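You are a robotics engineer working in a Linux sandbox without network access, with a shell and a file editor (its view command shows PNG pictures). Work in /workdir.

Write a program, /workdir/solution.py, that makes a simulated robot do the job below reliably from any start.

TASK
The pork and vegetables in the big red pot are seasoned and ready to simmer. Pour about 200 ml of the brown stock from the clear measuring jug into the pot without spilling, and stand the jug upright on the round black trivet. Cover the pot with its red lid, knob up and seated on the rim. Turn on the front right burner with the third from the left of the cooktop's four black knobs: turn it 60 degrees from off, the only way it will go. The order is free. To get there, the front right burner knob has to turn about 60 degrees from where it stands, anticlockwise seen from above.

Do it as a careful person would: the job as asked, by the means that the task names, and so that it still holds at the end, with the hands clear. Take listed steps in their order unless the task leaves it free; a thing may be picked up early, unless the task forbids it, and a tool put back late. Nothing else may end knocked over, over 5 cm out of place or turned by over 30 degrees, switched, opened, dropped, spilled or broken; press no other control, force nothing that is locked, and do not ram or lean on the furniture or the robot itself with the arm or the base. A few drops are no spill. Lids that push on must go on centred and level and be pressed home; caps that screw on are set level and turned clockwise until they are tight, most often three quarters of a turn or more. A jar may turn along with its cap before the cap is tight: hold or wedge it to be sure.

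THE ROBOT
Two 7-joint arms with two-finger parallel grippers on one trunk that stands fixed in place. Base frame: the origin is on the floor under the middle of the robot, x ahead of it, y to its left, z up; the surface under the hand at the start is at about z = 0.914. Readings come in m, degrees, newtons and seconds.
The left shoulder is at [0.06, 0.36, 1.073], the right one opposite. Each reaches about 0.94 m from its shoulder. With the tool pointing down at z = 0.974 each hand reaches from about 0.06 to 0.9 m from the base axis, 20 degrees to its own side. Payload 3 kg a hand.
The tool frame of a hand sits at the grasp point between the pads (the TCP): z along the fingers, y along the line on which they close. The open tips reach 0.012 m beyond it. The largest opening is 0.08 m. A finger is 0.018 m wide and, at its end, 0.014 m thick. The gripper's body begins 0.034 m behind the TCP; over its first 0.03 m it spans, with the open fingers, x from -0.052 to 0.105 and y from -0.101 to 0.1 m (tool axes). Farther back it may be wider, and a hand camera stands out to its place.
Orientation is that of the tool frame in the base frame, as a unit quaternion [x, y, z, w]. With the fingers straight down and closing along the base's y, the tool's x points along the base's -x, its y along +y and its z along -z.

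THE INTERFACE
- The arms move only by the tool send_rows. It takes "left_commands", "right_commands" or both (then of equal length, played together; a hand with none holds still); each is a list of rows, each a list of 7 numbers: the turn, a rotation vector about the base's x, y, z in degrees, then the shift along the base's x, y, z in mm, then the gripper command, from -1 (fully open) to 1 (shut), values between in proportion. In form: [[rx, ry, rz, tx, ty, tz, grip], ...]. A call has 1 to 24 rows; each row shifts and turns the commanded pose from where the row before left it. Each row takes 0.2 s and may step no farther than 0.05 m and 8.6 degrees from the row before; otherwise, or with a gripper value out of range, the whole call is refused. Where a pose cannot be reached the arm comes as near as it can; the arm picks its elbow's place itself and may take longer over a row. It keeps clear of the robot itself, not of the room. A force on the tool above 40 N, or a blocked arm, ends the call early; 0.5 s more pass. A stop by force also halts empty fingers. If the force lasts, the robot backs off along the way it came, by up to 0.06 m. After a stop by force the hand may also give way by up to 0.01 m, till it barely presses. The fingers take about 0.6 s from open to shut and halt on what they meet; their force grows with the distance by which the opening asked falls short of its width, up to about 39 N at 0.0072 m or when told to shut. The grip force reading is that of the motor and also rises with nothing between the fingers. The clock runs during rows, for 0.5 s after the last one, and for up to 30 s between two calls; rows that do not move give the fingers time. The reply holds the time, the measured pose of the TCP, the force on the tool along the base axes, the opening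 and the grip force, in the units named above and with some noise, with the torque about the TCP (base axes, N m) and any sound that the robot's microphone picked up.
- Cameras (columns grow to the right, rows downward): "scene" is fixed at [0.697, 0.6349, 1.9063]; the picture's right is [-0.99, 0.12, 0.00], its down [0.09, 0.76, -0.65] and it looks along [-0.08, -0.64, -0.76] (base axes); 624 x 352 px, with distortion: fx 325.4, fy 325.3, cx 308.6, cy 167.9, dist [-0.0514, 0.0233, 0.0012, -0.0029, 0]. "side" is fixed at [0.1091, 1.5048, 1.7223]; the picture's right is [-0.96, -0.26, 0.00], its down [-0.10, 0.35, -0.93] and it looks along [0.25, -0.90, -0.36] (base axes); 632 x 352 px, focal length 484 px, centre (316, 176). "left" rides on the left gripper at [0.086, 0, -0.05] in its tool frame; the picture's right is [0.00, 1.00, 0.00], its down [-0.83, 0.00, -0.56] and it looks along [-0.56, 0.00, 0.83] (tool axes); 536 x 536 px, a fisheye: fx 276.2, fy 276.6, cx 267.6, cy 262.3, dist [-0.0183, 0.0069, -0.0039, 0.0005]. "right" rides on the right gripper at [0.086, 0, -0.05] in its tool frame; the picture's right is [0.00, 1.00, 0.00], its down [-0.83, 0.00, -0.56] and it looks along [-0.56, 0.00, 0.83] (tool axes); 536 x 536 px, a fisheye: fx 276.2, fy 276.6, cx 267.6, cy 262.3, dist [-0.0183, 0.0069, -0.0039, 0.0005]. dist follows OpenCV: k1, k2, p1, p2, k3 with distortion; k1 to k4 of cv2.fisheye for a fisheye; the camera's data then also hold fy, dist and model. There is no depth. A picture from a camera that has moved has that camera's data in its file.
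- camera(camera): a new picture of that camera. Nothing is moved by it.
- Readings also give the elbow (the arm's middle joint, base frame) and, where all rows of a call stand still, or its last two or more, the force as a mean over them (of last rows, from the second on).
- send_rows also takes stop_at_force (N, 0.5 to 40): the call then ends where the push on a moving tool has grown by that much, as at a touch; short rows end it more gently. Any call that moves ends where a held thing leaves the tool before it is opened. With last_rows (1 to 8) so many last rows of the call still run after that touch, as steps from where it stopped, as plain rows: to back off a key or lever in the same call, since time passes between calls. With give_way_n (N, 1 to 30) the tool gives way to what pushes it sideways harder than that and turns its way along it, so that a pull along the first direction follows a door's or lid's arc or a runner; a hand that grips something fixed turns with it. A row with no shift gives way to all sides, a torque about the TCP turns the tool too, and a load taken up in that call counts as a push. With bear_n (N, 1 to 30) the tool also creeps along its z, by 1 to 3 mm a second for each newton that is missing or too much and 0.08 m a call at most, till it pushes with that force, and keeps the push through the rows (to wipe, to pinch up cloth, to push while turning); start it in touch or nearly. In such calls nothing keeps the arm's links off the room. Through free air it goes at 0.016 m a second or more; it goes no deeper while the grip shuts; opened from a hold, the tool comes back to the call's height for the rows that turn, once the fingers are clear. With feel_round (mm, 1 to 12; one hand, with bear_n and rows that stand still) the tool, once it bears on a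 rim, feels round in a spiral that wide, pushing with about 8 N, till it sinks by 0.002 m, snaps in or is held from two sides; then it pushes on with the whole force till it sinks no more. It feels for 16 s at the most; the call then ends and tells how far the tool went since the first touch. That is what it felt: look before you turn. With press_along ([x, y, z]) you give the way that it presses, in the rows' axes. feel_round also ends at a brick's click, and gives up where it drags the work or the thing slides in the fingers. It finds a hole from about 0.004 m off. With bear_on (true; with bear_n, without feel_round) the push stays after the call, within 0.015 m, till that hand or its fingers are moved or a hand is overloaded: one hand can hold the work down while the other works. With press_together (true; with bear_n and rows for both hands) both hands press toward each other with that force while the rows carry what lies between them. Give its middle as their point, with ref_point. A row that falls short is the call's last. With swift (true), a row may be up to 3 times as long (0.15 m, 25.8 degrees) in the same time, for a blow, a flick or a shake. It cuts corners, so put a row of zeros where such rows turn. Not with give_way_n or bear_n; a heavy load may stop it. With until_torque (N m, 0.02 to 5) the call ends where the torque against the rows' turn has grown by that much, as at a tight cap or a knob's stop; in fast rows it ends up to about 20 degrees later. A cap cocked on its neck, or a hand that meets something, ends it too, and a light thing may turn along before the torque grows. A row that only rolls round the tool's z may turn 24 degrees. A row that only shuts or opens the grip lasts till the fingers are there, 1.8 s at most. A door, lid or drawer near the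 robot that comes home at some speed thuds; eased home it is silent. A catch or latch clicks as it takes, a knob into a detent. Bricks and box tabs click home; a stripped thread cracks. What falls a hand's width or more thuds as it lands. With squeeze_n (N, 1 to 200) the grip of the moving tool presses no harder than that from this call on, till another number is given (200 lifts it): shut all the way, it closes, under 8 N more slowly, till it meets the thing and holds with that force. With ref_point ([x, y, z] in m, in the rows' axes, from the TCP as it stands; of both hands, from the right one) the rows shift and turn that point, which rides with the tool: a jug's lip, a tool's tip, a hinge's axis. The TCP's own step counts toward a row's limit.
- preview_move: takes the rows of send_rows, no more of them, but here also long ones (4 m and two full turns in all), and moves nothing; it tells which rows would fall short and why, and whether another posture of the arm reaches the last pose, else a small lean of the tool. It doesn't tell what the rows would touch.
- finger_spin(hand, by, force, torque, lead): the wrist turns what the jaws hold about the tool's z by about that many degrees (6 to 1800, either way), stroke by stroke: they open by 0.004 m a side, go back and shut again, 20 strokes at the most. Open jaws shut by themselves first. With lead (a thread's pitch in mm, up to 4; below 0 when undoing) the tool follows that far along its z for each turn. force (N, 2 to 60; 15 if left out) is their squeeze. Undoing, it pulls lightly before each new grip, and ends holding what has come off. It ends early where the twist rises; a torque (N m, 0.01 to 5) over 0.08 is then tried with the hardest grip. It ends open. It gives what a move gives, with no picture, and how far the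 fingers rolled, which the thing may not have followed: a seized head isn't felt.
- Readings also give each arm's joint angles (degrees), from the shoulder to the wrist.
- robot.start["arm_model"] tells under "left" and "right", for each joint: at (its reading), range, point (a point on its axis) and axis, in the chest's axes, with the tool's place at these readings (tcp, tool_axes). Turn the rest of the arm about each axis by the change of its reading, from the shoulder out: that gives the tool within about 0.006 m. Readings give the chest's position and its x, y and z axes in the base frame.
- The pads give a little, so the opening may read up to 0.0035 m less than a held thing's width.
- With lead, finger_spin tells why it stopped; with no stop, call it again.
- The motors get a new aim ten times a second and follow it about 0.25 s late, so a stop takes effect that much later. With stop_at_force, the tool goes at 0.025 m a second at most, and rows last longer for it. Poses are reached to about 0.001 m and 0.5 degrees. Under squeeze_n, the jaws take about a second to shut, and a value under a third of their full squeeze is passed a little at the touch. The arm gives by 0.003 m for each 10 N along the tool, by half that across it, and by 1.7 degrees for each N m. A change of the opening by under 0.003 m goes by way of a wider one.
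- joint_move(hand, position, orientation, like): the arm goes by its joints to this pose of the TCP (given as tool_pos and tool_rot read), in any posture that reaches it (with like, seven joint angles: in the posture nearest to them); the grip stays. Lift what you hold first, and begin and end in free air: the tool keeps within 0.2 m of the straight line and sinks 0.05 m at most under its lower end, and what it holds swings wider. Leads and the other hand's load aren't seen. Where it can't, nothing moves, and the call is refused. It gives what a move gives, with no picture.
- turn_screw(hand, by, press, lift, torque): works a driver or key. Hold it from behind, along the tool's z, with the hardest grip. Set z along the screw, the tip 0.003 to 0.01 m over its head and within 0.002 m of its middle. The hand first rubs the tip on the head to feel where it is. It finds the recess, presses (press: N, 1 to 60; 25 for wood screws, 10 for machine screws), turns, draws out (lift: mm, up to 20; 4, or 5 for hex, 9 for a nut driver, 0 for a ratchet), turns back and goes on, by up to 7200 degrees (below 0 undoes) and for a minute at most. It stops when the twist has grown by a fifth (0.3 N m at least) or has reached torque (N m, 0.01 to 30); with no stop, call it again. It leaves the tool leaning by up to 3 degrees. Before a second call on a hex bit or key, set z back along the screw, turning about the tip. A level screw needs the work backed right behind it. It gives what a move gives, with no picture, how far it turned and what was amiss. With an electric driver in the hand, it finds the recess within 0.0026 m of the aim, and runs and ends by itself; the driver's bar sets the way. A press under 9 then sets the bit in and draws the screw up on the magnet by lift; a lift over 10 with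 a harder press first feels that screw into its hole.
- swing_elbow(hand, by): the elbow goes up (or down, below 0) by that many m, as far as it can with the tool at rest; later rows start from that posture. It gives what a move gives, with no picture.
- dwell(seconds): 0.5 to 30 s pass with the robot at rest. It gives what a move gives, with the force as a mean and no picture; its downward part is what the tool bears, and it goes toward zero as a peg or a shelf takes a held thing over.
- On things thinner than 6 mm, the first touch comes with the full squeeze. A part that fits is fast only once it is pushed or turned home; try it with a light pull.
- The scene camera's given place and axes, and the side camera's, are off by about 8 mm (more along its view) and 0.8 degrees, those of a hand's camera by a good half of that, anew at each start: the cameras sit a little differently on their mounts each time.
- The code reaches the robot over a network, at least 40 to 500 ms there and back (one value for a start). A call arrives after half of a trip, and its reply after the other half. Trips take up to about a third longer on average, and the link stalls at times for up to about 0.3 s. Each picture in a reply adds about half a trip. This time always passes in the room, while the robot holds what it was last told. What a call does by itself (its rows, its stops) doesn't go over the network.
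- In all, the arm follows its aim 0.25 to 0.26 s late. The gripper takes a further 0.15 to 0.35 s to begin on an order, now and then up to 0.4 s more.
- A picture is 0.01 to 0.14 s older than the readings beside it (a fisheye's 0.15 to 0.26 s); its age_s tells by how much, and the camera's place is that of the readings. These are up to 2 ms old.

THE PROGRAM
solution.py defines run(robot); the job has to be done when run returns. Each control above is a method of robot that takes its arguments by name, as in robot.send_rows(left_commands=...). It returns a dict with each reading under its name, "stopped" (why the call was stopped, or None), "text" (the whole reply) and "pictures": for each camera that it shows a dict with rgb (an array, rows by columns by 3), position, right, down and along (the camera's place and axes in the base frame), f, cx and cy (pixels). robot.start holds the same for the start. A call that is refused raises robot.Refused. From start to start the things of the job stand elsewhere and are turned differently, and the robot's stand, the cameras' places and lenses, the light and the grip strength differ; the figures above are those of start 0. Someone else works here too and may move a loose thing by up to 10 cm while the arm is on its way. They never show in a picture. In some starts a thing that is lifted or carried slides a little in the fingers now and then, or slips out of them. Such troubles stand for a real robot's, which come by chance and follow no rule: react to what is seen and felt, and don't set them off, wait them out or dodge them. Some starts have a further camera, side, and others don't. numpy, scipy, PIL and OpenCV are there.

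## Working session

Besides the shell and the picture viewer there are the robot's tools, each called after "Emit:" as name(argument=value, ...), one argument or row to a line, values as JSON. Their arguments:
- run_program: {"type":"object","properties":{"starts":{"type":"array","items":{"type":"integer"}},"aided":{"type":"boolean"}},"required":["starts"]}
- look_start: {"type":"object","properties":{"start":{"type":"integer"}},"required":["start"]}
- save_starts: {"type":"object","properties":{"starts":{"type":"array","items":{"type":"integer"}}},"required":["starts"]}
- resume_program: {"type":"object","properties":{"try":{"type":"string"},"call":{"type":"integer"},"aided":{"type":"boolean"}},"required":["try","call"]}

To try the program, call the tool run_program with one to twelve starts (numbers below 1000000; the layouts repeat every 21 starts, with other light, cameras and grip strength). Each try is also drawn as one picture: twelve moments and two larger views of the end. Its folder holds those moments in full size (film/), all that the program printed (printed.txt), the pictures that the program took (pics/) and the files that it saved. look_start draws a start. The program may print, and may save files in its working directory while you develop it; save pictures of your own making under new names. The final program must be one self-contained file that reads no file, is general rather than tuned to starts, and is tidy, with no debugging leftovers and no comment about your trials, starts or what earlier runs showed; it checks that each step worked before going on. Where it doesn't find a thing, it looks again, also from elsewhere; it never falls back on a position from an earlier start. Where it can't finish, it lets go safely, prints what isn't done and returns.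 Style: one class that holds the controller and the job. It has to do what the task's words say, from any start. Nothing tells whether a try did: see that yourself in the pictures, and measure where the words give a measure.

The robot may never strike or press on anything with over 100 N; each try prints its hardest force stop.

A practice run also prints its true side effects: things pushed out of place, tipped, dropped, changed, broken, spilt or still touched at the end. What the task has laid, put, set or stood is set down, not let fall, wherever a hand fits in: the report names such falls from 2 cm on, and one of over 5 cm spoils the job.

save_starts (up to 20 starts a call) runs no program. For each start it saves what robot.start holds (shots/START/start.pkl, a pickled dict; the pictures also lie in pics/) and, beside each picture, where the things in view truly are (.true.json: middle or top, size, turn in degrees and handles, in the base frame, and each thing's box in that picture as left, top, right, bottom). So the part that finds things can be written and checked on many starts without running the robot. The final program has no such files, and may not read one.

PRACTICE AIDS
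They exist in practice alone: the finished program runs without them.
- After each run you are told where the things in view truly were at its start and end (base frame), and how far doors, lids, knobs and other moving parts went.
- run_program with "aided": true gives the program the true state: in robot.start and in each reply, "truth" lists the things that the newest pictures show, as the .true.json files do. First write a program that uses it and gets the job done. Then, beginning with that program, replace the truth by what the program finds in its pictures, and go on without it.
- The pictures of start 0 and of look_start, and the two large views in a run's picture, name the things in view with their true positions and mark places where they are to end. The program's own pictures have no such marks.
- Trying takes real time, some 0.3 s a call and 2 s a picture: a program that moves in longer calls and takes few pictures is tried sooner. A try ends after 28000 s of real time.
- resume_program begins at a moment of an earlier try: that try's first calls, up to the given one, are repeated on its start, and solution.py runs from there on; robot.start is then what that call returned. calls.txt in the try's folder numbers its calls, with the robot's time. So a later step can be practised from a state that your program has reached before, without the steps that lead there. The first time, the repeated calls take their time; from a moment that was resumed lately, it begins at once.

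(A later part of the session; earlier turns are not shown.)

```bash
cd /workdir/dev; ls -la; cat head.py; cat motion.py
```

```text
total 212
drwxr-xr-x 2 agent agent  4096 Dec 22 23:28 .
drwxr-xr-x 8 agent agent  4096 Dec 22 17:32 ..
-rw-r--r-- 1 agent agent 11214 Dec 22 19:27 aided.py
-rwxr-xr-x 1 agent agent    64 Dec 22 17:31 build.sh
-rw-r--r-- 1 agent agent   771 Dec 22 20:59 c2.py
-rw-r--r-- 1 agent agent  3592 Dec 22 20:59 calib.py
-rw-r--r-- 1 agent agent  3316 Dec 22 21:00 calib2.py
-rw-r--r-- 1 agent agent 10779 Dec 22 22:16 collect.py
-rw-r--r-- 1 agent agent   889 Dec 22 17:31 e1.py
-rw-r--r-- 1 agent agent   867 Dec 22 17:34 e2.py
-rw-r--r-- 1 agent agent  1018 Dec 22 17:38 e3.py
-rw-r--r-- 1 agent agent  1191 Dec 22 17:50 e4.py
-rw-r--r-- 1 agent agent  2215 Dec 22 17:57 e5.py
-rw-r--r-- 1 agent agent  2224 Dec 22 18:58 e6.py
-rw-r--r-- 1 agent agent  1950 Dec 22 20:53 e7.py
-rw-r--r-- 1 agent agent  4299 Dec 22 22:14 fake.py
-rw-r--r-- 1 agent agent  5795 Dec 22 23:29 find.py
-rw-r--r-- 1 agent agent  3389 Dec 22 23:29 head.py
-rw-r--r-- 1 agent agent   809 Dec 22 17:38 k1.py
-rw-r--r-- 1 agent agent   504 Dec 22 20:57 k2.py
-rw-r--r-- 1 agent agent  1778 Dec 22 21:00 k3.py
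-rw-r--r-- 1 agent agent  1801 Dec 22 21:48 k4.py
-rw-r--r-- 1 agent agent  1751 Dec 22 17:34 kin.py
-rw-r--r-- 1 agent agent  1875 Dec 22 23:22 lab.py
-rw-r--r-- 1 agent agent  4314 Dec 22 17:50 lib.py
-rwxr-xr-x 1 agent agent   474 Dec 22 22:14 mk.sh
-rw-r--r-- 1 agent agent   612 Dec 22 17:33 mont.py
-rw-r--r-- 1 agent agent  9419 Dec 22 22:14 motion.py
-rw-r--r-- 1 agent agent   561 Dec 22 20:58 show.py
-rw-r--r-- 1 agent agent  1551 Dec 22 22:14 spy.py
-rw-r--r-- 1 agent agent   495 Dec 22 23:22 t1.py
-rw-r--r-- 1 agent agent   659 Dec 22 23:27 t10.py
-rw-r--r-- 1 agent agent  1474 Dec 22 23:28 t11.py
-rw-r--r-- 1 agent agent  1018 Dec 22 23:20 t2.py
-rw-r--r-- 1 agent agent  2068 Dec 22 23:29 t3.py
-rw-r--r-- 1 agent agent   867 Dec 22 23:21 t4.py
-rw-r--r-- 1 agent agent   660 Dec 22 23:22 t5.py
-rw-r--r-- 1 agent agent  1136 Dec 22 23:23 t6.py
-rw-r--r-- 1 agent agent   903 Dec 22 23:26 t7.py
-rw-r--r-- 1 agent agent  1113 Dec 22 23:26 t8.py
-rw-r--r-- 1 agent agent  1483 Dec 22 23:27 t9.py
-rw-r--r-- 1 agent agent  1602 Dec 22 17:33 vis.py
-rw-r--r-- 1 agent agent  6383 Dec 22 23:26 vision.py
"""Pour stock into the pot, stand the jug on the trivet, cover the pot and light the burner."""
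import collections
import itertools

import cv2
import numpy as np
from scipy.optimize import least_squares
from scipy.spatial.transform import Rotation

UP = np.array([0.0, 0.0, 1.0])
CAMERA = np.array([0.086, 0.0, -0.05])    # the hand camera and its axes in the tool frame
CAMERA_AXES = np.array([[0.0, -0.827, -0.5622], [1.0, 0.0, 0.0], [0.0, -0.5622, 0.827]])
PAD_CORNERS = np.array([[0.009, 0.0492, 0.009], [0.009, -0.0492, 0.009]])    # outer tip corners of the open pads
COUNTER = 0.914

# Sizes of the things in m. The jug's frame has x toward the spout and z up from its foot.
JUG_LIP = np.array([0.072, 0.0, 0.145])
JUG_TOE = np.array([0.047, 0.0, 0.0])
JUG_GRASP = np.array([-0.086, 0.0, 0.127])
TRIVET_TOP = COUNTER + 0.018
POT_RIM = COUNTER + 0.140
LID_GRASP = 0.063

# Weights on the logarithms of red, green and blue.
BRIGHT = np.array([0.3, 0.5, 0.2])
RED = np.array([1.0, -0.7, -0.3])
YELLOW = np.array([0.4, 0.6, -1.0])

# A round edge: its radius, its height over the thing's foot, and the colour in which it falls off outward.
Ring = collections.namedtuple('Ring', 'radius height colour')
RINGS = {'jug': [Ring(0.0517, 0.0615, YELLOW - 0.5 * BRIGHT)],
         'trivet': [Ring(0.0907, 0.0147, -0.7 * BRIGHT)],
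         'lid': [Ring(0.1346, 0.0094, RED - 0.3 * BRIGHT), Ring(0.0272, 0.0644, -RED)],
         'pot': [Ring(0.1321, 0.1388, YELLOW + 0.4 * BRIGHT)],
         'knob': [Ring(0.0185, 0.0044, -0.5 * BRIGHT)]}


def way(heading):
    """Level unit vector at a heading in degrees."""
    return np.array([np.cos(np.radians(heading)), np.sin(np.radians(heading)), 0.0])


def wrap(angle):
    return (angle + 180) % 360 - 180


def tipped(heading, tilt=0.0):
    """Axes of a thing that faces a heading and is tipped forward by tilt."""
    return Rotation.from_euler('ZY', [heading, tilt], degrees=True).as_matrix()


def hand(heading, lean=0.0, roll=180.0):
    """Tool axes: fingers down, leaned toward a heading; roll 180 puts the camera on that side."""
    return Rotation.from_euler('ZYZ', [heading, 180 - lean, roll], degrees=True).as_matrix()


def turn_of(matrix):
    return Rotation.from_matrix(matrix).as_rotvec()


def turned(vector):
    return cv2.Rodrigues(np.asarray(vector, float))[0]


def summit(values, at):
    """Where the parabola through a local maximum and its neighbours peaks."""
    before, top, after = values[at - 1:at + 2]
    return at + 0.5 * (after - before) / max(2 * top - before - after, 1e-9)


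class Cook:
    """Controller of the right arm and its camera, and the job done with them."""

    def __init__(self, robot):
        self.robot = robot
        self.now = robot.start
        self.jaws = -1.0
        self.mount = np.zeros(6)
        pos, rot = self.pose()
        self.camera_shift = pos + rot @ CAMERA - robot.start['pictures']['right']['position']
        model = robot.start['arm_model']['right']
        chest = np.array(robot.start['chest position'])
        self.home = np.radians(model['at'])
        self.limits = np.radians(model['range'])
        self.pivots = np.array(model['point']) + chest
        self.axes = np.array(model['axis']) / np.linalg.norm(model['axis'], axis=1)[:, None]
        self.tool = np.array(model['tcp']) + chest, Rotation.from_matrix(np.array(model['tool_axes']).T).as_matrix()

    # ------------------------------------------------------------------ kinematics

    def forward(self, joints):
        """Tool position and axes, the joints' places and the Jacobian at these joint angles."""
        rot, shift = np.eye(3), np.zeros(3)
        places, axes = np.empty((7, 3)), np.empty((7, 3))
        for i in range(7):
            places[i], axes[i] = rot @ self.pivots[i] + shift, rot @ self.axes[i]
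            rot = rot @ turned(self.axes[i] * (joints[i] - self.home[i]))
            shift = places[i] - rot @ self.pivots[i]
        tip = rot @ self.tool[0] + shift
        return tip, rot @ self.tool[1], places, np.vstack([np.cross(axes, tip - places).T, 0.3 * axes.T])

    def reach(self, joints, pos, rot):
        """The joint angles nearest to the given ones that bring the tool to a pose, or None."""
        for _ in range(30):
            tip, axes, _, jac = self.forward(joints)
            miss = np.r_[pos - tip, 0.3 * turn_of(rot @ axes.T)]
            if np.linalg.norm(miss) < 0.0005:
                middle = self.limits.mean(1)
                return middle + np.radians(wrap(np.degrees(joints - middle)))
            step = jac.T @ np.linalg.solve(jac @ jac.T + 2e-4 * np.eye(6), miss)
            joints = joints + step * min(1.0, 0.4 / np.abs(step).max())
        return None

    def clearance(self, joints):
        """How far a posture is from joint stops, the wall, the counter and the robot: about degrees."""
        places = self.forward(joints)[2]
        shoulder, elbow, wrist = places[0], places[3], places[4]
        forearm = np.linspace(elbow, wrist, 4)[:, :2]
        return min(np.degrees(np.minimum(joints - self.limits[:, 0], self.limits[:, 1] - joints).min()),
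                   125 - abs(np.degrees(joints[2])),
                   500 * (elbow[1] - shoulder[1] + 0.045),
                   300 * (elbow[2] - shoulder[2] - 0.05),
                   500 * (wrist[2] - COUNTER - 0.12),
                   300 * (np.linalg.norm(forearm - [-0.04, 0.0], axis=1).min() - 0.14),
                   300 * (np.linalg.norm(forearm - shoulder[:2] * [1, -1], axis=1).min() - 0.16))

    def rate(self, joints, poses):
        """The least clearance when rows lead the tool through the poses from this posture."""
        least = min(self.clearance(joints), 24.0)
        for pose in poses:
            after = self.reach(joints, *pose)
            if after is None or np.abs(after - joints).max() > 2.0:
                return min(least, -50.0)
            joints, least = after, min(least, self.clearance(after))
        return least

    def posture(self, stops, anew=True):
        """The rating and joint angles of the posture at the first pose from which rows best follow the others.

        Without anew, only postures count into which the elbow can swing from the present one."""
        pose = stops[0]
        later = [step for a, b in zip(stops, stops[1:]) for step in self.line(a, b, np.linspace(0, 1, 5)[1:])]
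        now = np.radians(self.now['right_joint angles'])
        floor = min(self.clearance(now), 8.0) - 3
        usual = np.radians([self.bearing(pose[0]) - 20, 5, 30, 110, -30, 70, -45])
        usual[6] -= turn_of(self.forward(usual)[1].T @ pose[1])[2]
        options = []
        for seed in (now, usual) if anew else (now,):
            first = self.reach(seed, *pose)
            for sign in (1, -1):
                joints, along = first, None
                for _ in range(12):
                    if joints is None:
                        break
                    clear = self.clearance(joints)
                    if clear < floor and not anew:
                        break
                    options.append((min(clear, 24.0) - 3 * np.linalg.norm(joints - now), joints))
                    free = np.linalg.svd(self.forward(joints)[3])[2][-1]
                    along = free * (sign * np.sign(free[2]) if along is None else np.sign(free @ along))
                    joints = self.reach(joints + 0.25 * along, *pose)
        best = -np.inf, -50.0, None
        for bound, joints in sorted(options, key=lambda option: -option[0]):
            if bound <= best[0]:
                break
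            rating = self.rate(joints, later)
            if rating - 3 * np.linalg.norm(joints - now) > best[0]:
                best = rating - 3 * np.linalg.norm(joints - now), rating, joints
        return best[1:]

    def hops(self, first, last, slack):
        """Postures up to the last one, so close together that the tool stays within slack of a line."""
        middle = (first + last) / 2
        pos, rot = self.forward(middle)[:2]
        ends = self.forward(first), self.forward(last)
        aim = (ends[0][0] + ends[1][0]) / 2
        if np.linalg.norm(pos - aim) < slack:
            return [last]
        swing = turn_of(ends[1][1] @ ends[0][1].T)
        middle = self.reach(middle, aim, turned(swing / 2) @ ends[0][1] if np.linalg.norm(swing) < 1 else rot)
        if middle is None or np.linalg.norm(middle - first) >= np.linalg.norm(last - first):
            raise RuntimeError('the arm finds no way to %s' % np.round(ends[1][0], 2))
        return self.hops(first, middle, slack) + self.hops(middle, last, slack)

    # ------------------------------------------------------------------ motion

    def pose(self):
        return np.array(self.now['right_tool_pos']), Rotation.from_quat(self.now['right_tool_rot']).as_matrix()

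    def bearing(self, point):
        """Heading from the right shoulder to a point."""
        return np.degrees(np.arctan2(point[1] - self.pivots[0][1], point[0] - self.pivots[0][0]))

    @staticmethod
    def line(start, end, shares, about=np.zeros(3)):
        """Tool poses between two poses, such that the tool's point about goes straight."""
        swing = turn_of(end[1] @ start[1].T)
        first, last = start[0] + start[1] @ about, end[0] + end[1] @ about
        rots = [turned(swing * share) @ start[1] for share in shares]
        return [(first + share * (last - first) - rot @ about, rot) for share, rot in zip(shares, rots)]

    def travel(self, pos, rot, then=(), slack=0.025, anew=True):
        """Goes by the joints to a pose, into the posture that suits the poses that are to follow."""
        stops = [(np.asarray(pos), rot), *then]
        rating, goal = self.posture(stops, anew)
        if rating < -2:
            raise RuntimeError('the arm has no room at %s' % np.round(pos, 2))
        now = np.radians(self.now['right_joint angles'])
        for joints in self.hops(now, goal, slack) if np.abs(goal - now).max() > 0.02 else ():
            tip, axes = stops[0] if joints is goal else self.forward(joints)[:2]
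            self.now = self.robot.joint_move(hand='right', position=tip.tolist(), like=np.degrees(joints).tolist(),
                                             orientation=Rotation.from_matrix(axes).as_quat().tolist())
            if self.now['stopped']:
                raise RuntimeError(self.now['stopped'])

    def make_room(self, *poses):
        """Swings the elbow, with the tool at rest, to where rows can lead through the poses."""
        self.travel(*self.pose(), then=poses, slack=0.006, anew=False)

    def move(self, pos, rot=None, about=np.zeros(3), step=0.02, turn=4.0, rest=0, **limits):
        """Leads the tool to a pose, easing in and out. Returns False where a touch ends the move."""
        start = self.pose()
        end = np.asarray(pos), start[1] if rot is None else rot
        path = self.line(start, end, np.linspace(0, 1, 11), about)
        length = 10 * max(np.linalg.norm(a[0] - b[0]) for a, b in zip(path, path[1:]))
        count = max(2.0, length / step, np.degrees(np.linalg.norm(turn_of(end[1] @ start[1].T))) / turn)
        calls = int(np.ceil(count / (24 - rest)))
        eased = 0.5 - 0.5 * np.cos(np.linspace(0, np.pi, int(np.ceil(count / calls)) + 1))
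        for left in range(calls, 0, -1):
            path = self.line(self.pose(), end, eased / left, about)
            rows = [[*np.degrees(turn_of(b[1] @ a[1].T)), *1000 * (b[0] - a[0]), self.jaws]
                    for a, b in zip(path, path[1:])]
            rows += [[0, 0, 0, 0, 0, 0, self.jaws]] * (rest if left == 1 else 0)
            self.now = self.robot.send_rows(right_commands=np.array(rows).tolist(), **limits)
            if self.now['stopped']:
                if 'stop_at_force' in limits:
                    return False
                raise RuntimeError(self.now['stopped'])
            if 'bear_n' not in limits and np.linalg.norm(self.pose()[0] - path[-1][0]) > 0.015:
                raise RuntimeError('the arm does not reach %s' % np.round(path[-1][0], 2))
        return True

    def shift(self, by, **how):
        return self.move(self.pose()[0] + by, **how)

    def grip(self, width, squeeze=200):
        """Sets the opening and returns the one that results."""
        self.jaws = 1 - 2 * width / 0.08
        self.now = self.robot.send_rows(right_commands=[[0, 0, 0, 0, 0, 0, self.jaws]] * 4, squeeze_n=squeeze)
        return self.now['right_gripper_width']

    def weigh(self, seconds):
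        self.now = self.robot.dwell(seconds=seconds)
        return -self.now['right_mean force'][2]

    def park_left(self):
        step = (np.array([0.25, 0.62, 1.35]) - self.now['left_tool_pos']) / 16
        self.now = self.robot.send_rows(left_commands=[[0, 0, 0, *(1000 * step).tolist(), -1]] * 16)
```

```bash
cd /workdir/dev; cat vision.py; cat find.py
```

```text
    # ------------------------------------------------------------------ pictures

    def look(self):
        return self.develop(self.robot.camera(camera='right')['pictures']['right'], self.now['right_gripper_width'])

    def develop(self, picture, opening):
        """Adds the logarithm of the colours to a picture, blank where it shows the hand or nothing."""
        rows, columns = np.indices(picture['rgb'].shape[:2])
        u, v = np.abs(columns - picture['cx']), rows - picture['cy']
        inner = 1330 * opening - 16
        fingers = (v > 58) & (u > inner) & (u < inner + 72 + 0.7 * (v - 58))
        hidden = fingers | (v > 168 - u ** 2 / 1400) | (np.hypot(u, v) > 272)
        log = np.log(picture['rgb'].astype(np.float32) + 10)
        return dict(picture, log=np.where(hidden[..., None], np.nan, log).astype(np.float32),
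                    place=picture['position'] + self.camera_shift,
                    axes=np.array([picture['right'], picture['down'], picture['along']]).T)

    def eye(self, picture, mount=None):
        """Place and axes of the camera, corrected for how it sits on its mount."""
        mount = self.mount if mount is None else mount
        return picture['place'] + picture['axes'] @ mount[:3], picture['axes'] @ turned(mount[3:])

    def sample(self, picture, points):
        """The log colours at which a grid of points in the room shows in a picture."""
        place, axes = self.eye(picture)
        rays = ((points - place) @ axes).astype(np.float32)
        off = np.maximum(np.hypot(rays[..., 0], rays[..., 1]), 1e-9)
        angle = np.arctan2(off, rays[..., 2])
        scale = angle * np.polyval([*picture['dist'][::-1], 1], angle ** 2) / off
        u, v = picture['f'] * rays[..., 0] * scale + picture['cx'], picture['fy'] * rays[..., 1] * scale + picture['cy']
        return cv2.remap(picture['log'], u.astype(np.float32), v.astype(np.float32), cv2.INTER_LINEAR,
                         borderValue=(np.nan,) * 3)

    @staticmethod
    def plane(low, high, height, pitch):
        """A level grid of points; x runs along its rows."""
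        x, y = np.meshgrid(np.arange(low[0], high[0], pitch), np.arange(low[1], high[1], pitch))
        return np.dstack([x, y, np.full_like(x, height)])

    def grain_matches(self, pictures):
        """Pairs of camera rays that meet in the same patch of the counter's grain."""
        pitch, half, span = 0.0012, 18, 12
        grid, maps = self.plane((0.33, -0.65), (0.8, 0.45), COUNTER, pitch), []
        for picture in pictures:
            grey = self.sample(picture, grid) @ np.float32(BRIGHT)
            grain = cv2.GaussianBlur(grey, (0, 0), 1) - cv2.GaussianBlur(grey, (0, 0), 4)
            rough = cv2.blur(np.float32(~(np.abs(grain) < 0.05)), (2 * half + 1, 2 * half + 1))
            maps.append((np.clip(np.nan_to_num(grain), -0.025, 0.025), rough < 0.02))
        pairs, rays, edge = [], [], half + span
        for i, j in itertools.combinations(range(len(pictures)), 2):
            usable = (maps[i][1] & maps[j][1])[edge:-edge:half, edge:-edge:half]
            for row, column in np.argwhere(usable) * half + edge:
                fit = cv2.matchTemplate(maps[j][0][row - edge:row + edge + 1, column - edge:column + edge + 1],
                                        maps[i][0][row - half:row + half + 1, column - half:column + half + 1],
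                                        cv2.TM_CCOEFF_NORMED)
                _, top, _, (u, v) = cv2.minMaxLoc(fit)
                rivals = cv2.circle(fit.copy(), (u, v), 4, -1, -1)
                if top > 0.3 and 0 < min(u, v) and max(u, v) < 2 * span and rivals.max() < 0.72 * top:
                    offset = pitch * np.array([summit(fit[v], u) - span, summit(fit[:, u], v) - span, 0])
                    eyes = self.eye(pictures[i]), self.eye(pictures[j])
                    pairs.append((i, j))
                    rays.append([(grid[row, column] + k * offset - eyes[k][0]) @ eyes[k][1] for k in (0, 1)])
        return np.array(pairs), np.array(rays)

    def pad_rays(self, hand_view):
        """Camera rays to the corners of the black pads, in a picture that is given in the tool frame."""
        place, axes = self.eye(hand_view)
        steps, rays = 0.0004 * np.arange(-30, 31), []
        outward, forward = np.meshgrid(steps, steps)
        for corner in PAD_CORNERS:
            patch = corner + np.dstack([0 * outward, np.sign(corner[1]) * outward, forward])
            grey = cv2.GaussianBlur(self.sample(hand_view, patch) @ BRIGHT, (0, 0), 1.5)
            across = np.gradient(grey[5:20].mean(0))
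            column = 18 + across[18:-15].argmax()
            along = np.gradient(grey[:, column - 16:column - 5].mean(1))
            row = 15 + along[15:-15].argmax()
            offset = np.array([0, np.sign(corner[1]) * (summit(across, column) - 30), summit(along, row) - 30])
            rays.append((corner + 0.0004 * offset - place) @ axes)
        return np.array(rays)

    def calibrate(self, pictures):
        """Finds how the camera sits on its mount. Returns how many patches agree with the result."""
        hand_view = dict(pictures[0], place=CAMERA, axes=CAMERA_AXES,
                         log=np.log(np.mean([picture['rgb'] for picture in pictures], 0, np.float32) + 10))

        def apart(mount):
            places, axes = (np.array(part)[pairs] for part in zip(*[self.eye(picture, mount) for picture in pictures]))
            ways = np.einsum('nkij,nkj->nki', axes, rays)
            hits = places + ways * ((COUNTER - places[..., 2]) / ways[..., 2])[..., None]
            return (hits[:, 0, :2] - hits[:, 1, :2]) / 0.0004

        def misfit(mount):
            place, axes = self.eye(hand_view, mount)
            ways = pads @ axes.T
            hits = place + ways * (PAD_CORNERS[:, :1] - place[0]) / ways[:, :1]
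            counter = np.arcsinh(apart(mount).ravel()) * min(1.0, np.sqrt(20 / len(pairs)))
            return np.r_[counter, trust * (hits - PAD_CORNERS).ravel() / 0.0002, mount[:3] / 0.005, mount[3:] / 0.008]

        for trust in 0.0, 1.0:
            (pairs, rays), pads = self.grain_matches(pictures), self.pad_rays(hand_view)
            if len(pairs) < 10:
                return 0
            self.mount = least_squares(misfit, self.mount, loss='soft_l1', x_scale=0.005).x
        return int((np.abs(apart(self.mount)).max(1) < 2).sum())

    # ------------------------------------------------------------------ finding things

    def votes(self, pictures, ring, near, reach):
        """A grid of places around near, and for each the share of a ring's edge that shows around it."""
        pitch = min(0.002, ring.radius / 10)
        size = int(ring.radius / pitch) + 3
        margin = reach + size * pitch
        grid = self.plane(near - margin, near + margin, near[2] + ring.height, pitch)
        x, y = np.meshgrid(*[np.arange(-size, size + 1.0)] * 2)
        far = np.maximum(np.hypot(x, y), 1)
        band = np.exp(-0.5 * (far - ring.radius / pitch) ** 2)
        band /= band.sum()
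        fall, seen = np.zeros((2, *grid.shape[:2])), np.zeros(grid.shape[:2])
        for picture in pictures:
            shade = cv2.GaussianBlur(self.sample(picture, grid) @ ring.colour, (7, 7), 1.0)
            slope = np.array(np.gradient(shade)[::-1])
            steep = np.hypot(*slope)
            fall -= np.nan_to_num(slope / np.hypot(steep, 0.025))
            seen += np.isfinite(steep)
        agree = cv2.filter2D(fall[0], -1, band * x / far) + cv2.filter2D(fall[1], -1, band * y / far)
        share = agree / np.maximum(cv2.filter2D(seen, -1, band), 0.6 * np.sqrt(len(pictures)))
        return grid[size:-size, size:-size] - ring.height * UP, share[size:-size, size:-size]

    def edge(self, picture, ring, foot, axes, reach):
        """Rays to a ring's edge within reach of where it is thought to be, and how many spokes were in view."""
        angles = np.linspace(0, 2 * np.pi, 120, endpoint=False)
        spokes = np.c_[np.cos(angles), np.sin(angles), 0 * angles] @ axes.T
        centre, place = foot + ring.height * axes[:, 2], self.eye(picture)[0]
        pitch = max(0.0002, np.linalg.norm(centre - place) / 1000)
        radii = ring.radius + pitch * np.arange(-int(reach / pitch) - 8, int(reach / pitch) + 9)
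        shade = self.sample(picture, centre + radii[None, :, None] * spokes[:, None]) @ ring.colour
        fall = -np.gradient(cv2.GaussianBlur(shade, (13, 1), 2.5), axis=1)[:, 7:-7]
        whole = np.isfinite(fall).all(1)
        rays = []
        for spoke, profile in zip(spokes[whole], fall[whole]):
            at = profile.argmax()
            if 0 < at < len(profile) - 1 and profile[at] > 0.008:
                point = centre + spoke * (radii[7] + pitch * summit(profile, at))
                rays.append([*place, *point - place, ring.radius, ring.height])
        return np.reshape(rays, (-1, 8)), whole.sum()

    def fit(self, pictures, rings, foot, loose=False):
        """The exact foot and axes of a thing near a place, and the share of its visible edges that agree.

        Unless it is loose, the thing is taken to stand level at the given height."""
        def misfit(x):
            axes = turned([x[3], x[4], 0])
            places, ways = (rays[:, :3] - foot - x[:3]) @ axes, rays[:, 3:6] @ axes
            hits = places + ways * ((rays[:, 7] - places[:, 2]) / ways[:, 2])[:, None]
            return np.r_[np.hypot(hits[:, 0], hits[:, 1]) - rays[:, 6] - x[5], x * stiffness]

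        stiffness = np.array([0, 0, 0.05, 0.01, 0.01, 10] if loose else [0, 0, 1000, 1000, 1000, 1])
        x = np.zeros(6)
        for reach in 0.008, 0.004, 0.003:
            found = [self.edge(picture, ring, foot + x[:3], turned([x[3], x[4], 0]), reach)
                     for picture in pictures for ring in rings]
            rays, visible = np.vstack([part[0] for part in found]), sum(part[1] for part in found)
            if len(rays) < 12:
                return foot, np.eye(3), 0.0
            x = least_squares(misfit, x, loss='soft_l1', f_scale=reach / 10, x_scale=1 / (1 + stiffness)).x
        self.grown = x[5]
        return foot + x[:3], turned([x[3], x[4], 0]), (np.abs(misfit(x)[:-6]) < 0.0015).sum() / max(visible, 40)

    def jug_heading(self, pictures, foot):
        """Where the spout points, by the red scale, the handle and the rim; and how far that leads other headings."""
        def wall(height, first, last):
            return [(JUG_TOE[0] + 0.09 * height) * way(angle) + height * UP for angle in np.arange(first, last, 2.0)]

        scale = wall(0.123, 70, 112) + wall(0.0975, 70, 102) + wall(0.0975, 90, 102) + wall(0.071, 90, 102)
        handle = [[x, y, 0.132] for x in np.linspace(-0.094, -0.068, 12) for y in (-0.0108, 0.0108)]
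        spout = [[0.0735 - 0.85 * abs(y), y, 0.145] for y in np.linspace(-0.026, 0.026, 20)]
        headings = np.arange(-180, 180, 1.0)
        rots = np.array([tipped(heading) for heading in headings])
        total = np.zeros(len(headings)); self.parts = []
        for points, across, colour, weight in ((scale, 0.006 * UP, RED, 1.0), (handle, 0.002 * way(90), BRIGHT, 1.0),
                                               (spout, 0.002 * way(0), BRIGHT, 0.5)):
            grids = [foot + np.einsum('hij,pj->hpi', rots, points + side * across) for side in (-1, 0, 1)]
            score = np.zeros(len(headings))
            for picture in pictures:
                before, on, after = (self.sample(picture, grid) @ colour for grid in grids)
                ridge = np.minimum(on - before, on - after)
                sign = np.clip(ridge, -0.03, 0.03) if colour is RED else np.minimum(np.hypot(after - before, 2 * on - before - after), 0.04)
                score += np.nan_to_num(sign - np.median(sign[np.isfinite(sign)])).mean(1)
            score -= 0.5 * (np.roll(score, 8) + np.roll(score, -8)) if colour is BRIGHT else 0
            self.parts.append((score - np.median(score)) / (1e-9 + 1.5 * np.median(np.abs(score - np.median(score)))))
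            total += weight * self.parts[-1]
        best = headings[total.argmax()]
        return best, total.max() - total[np.abs(wrap(headings - best)) > 25].max()
```

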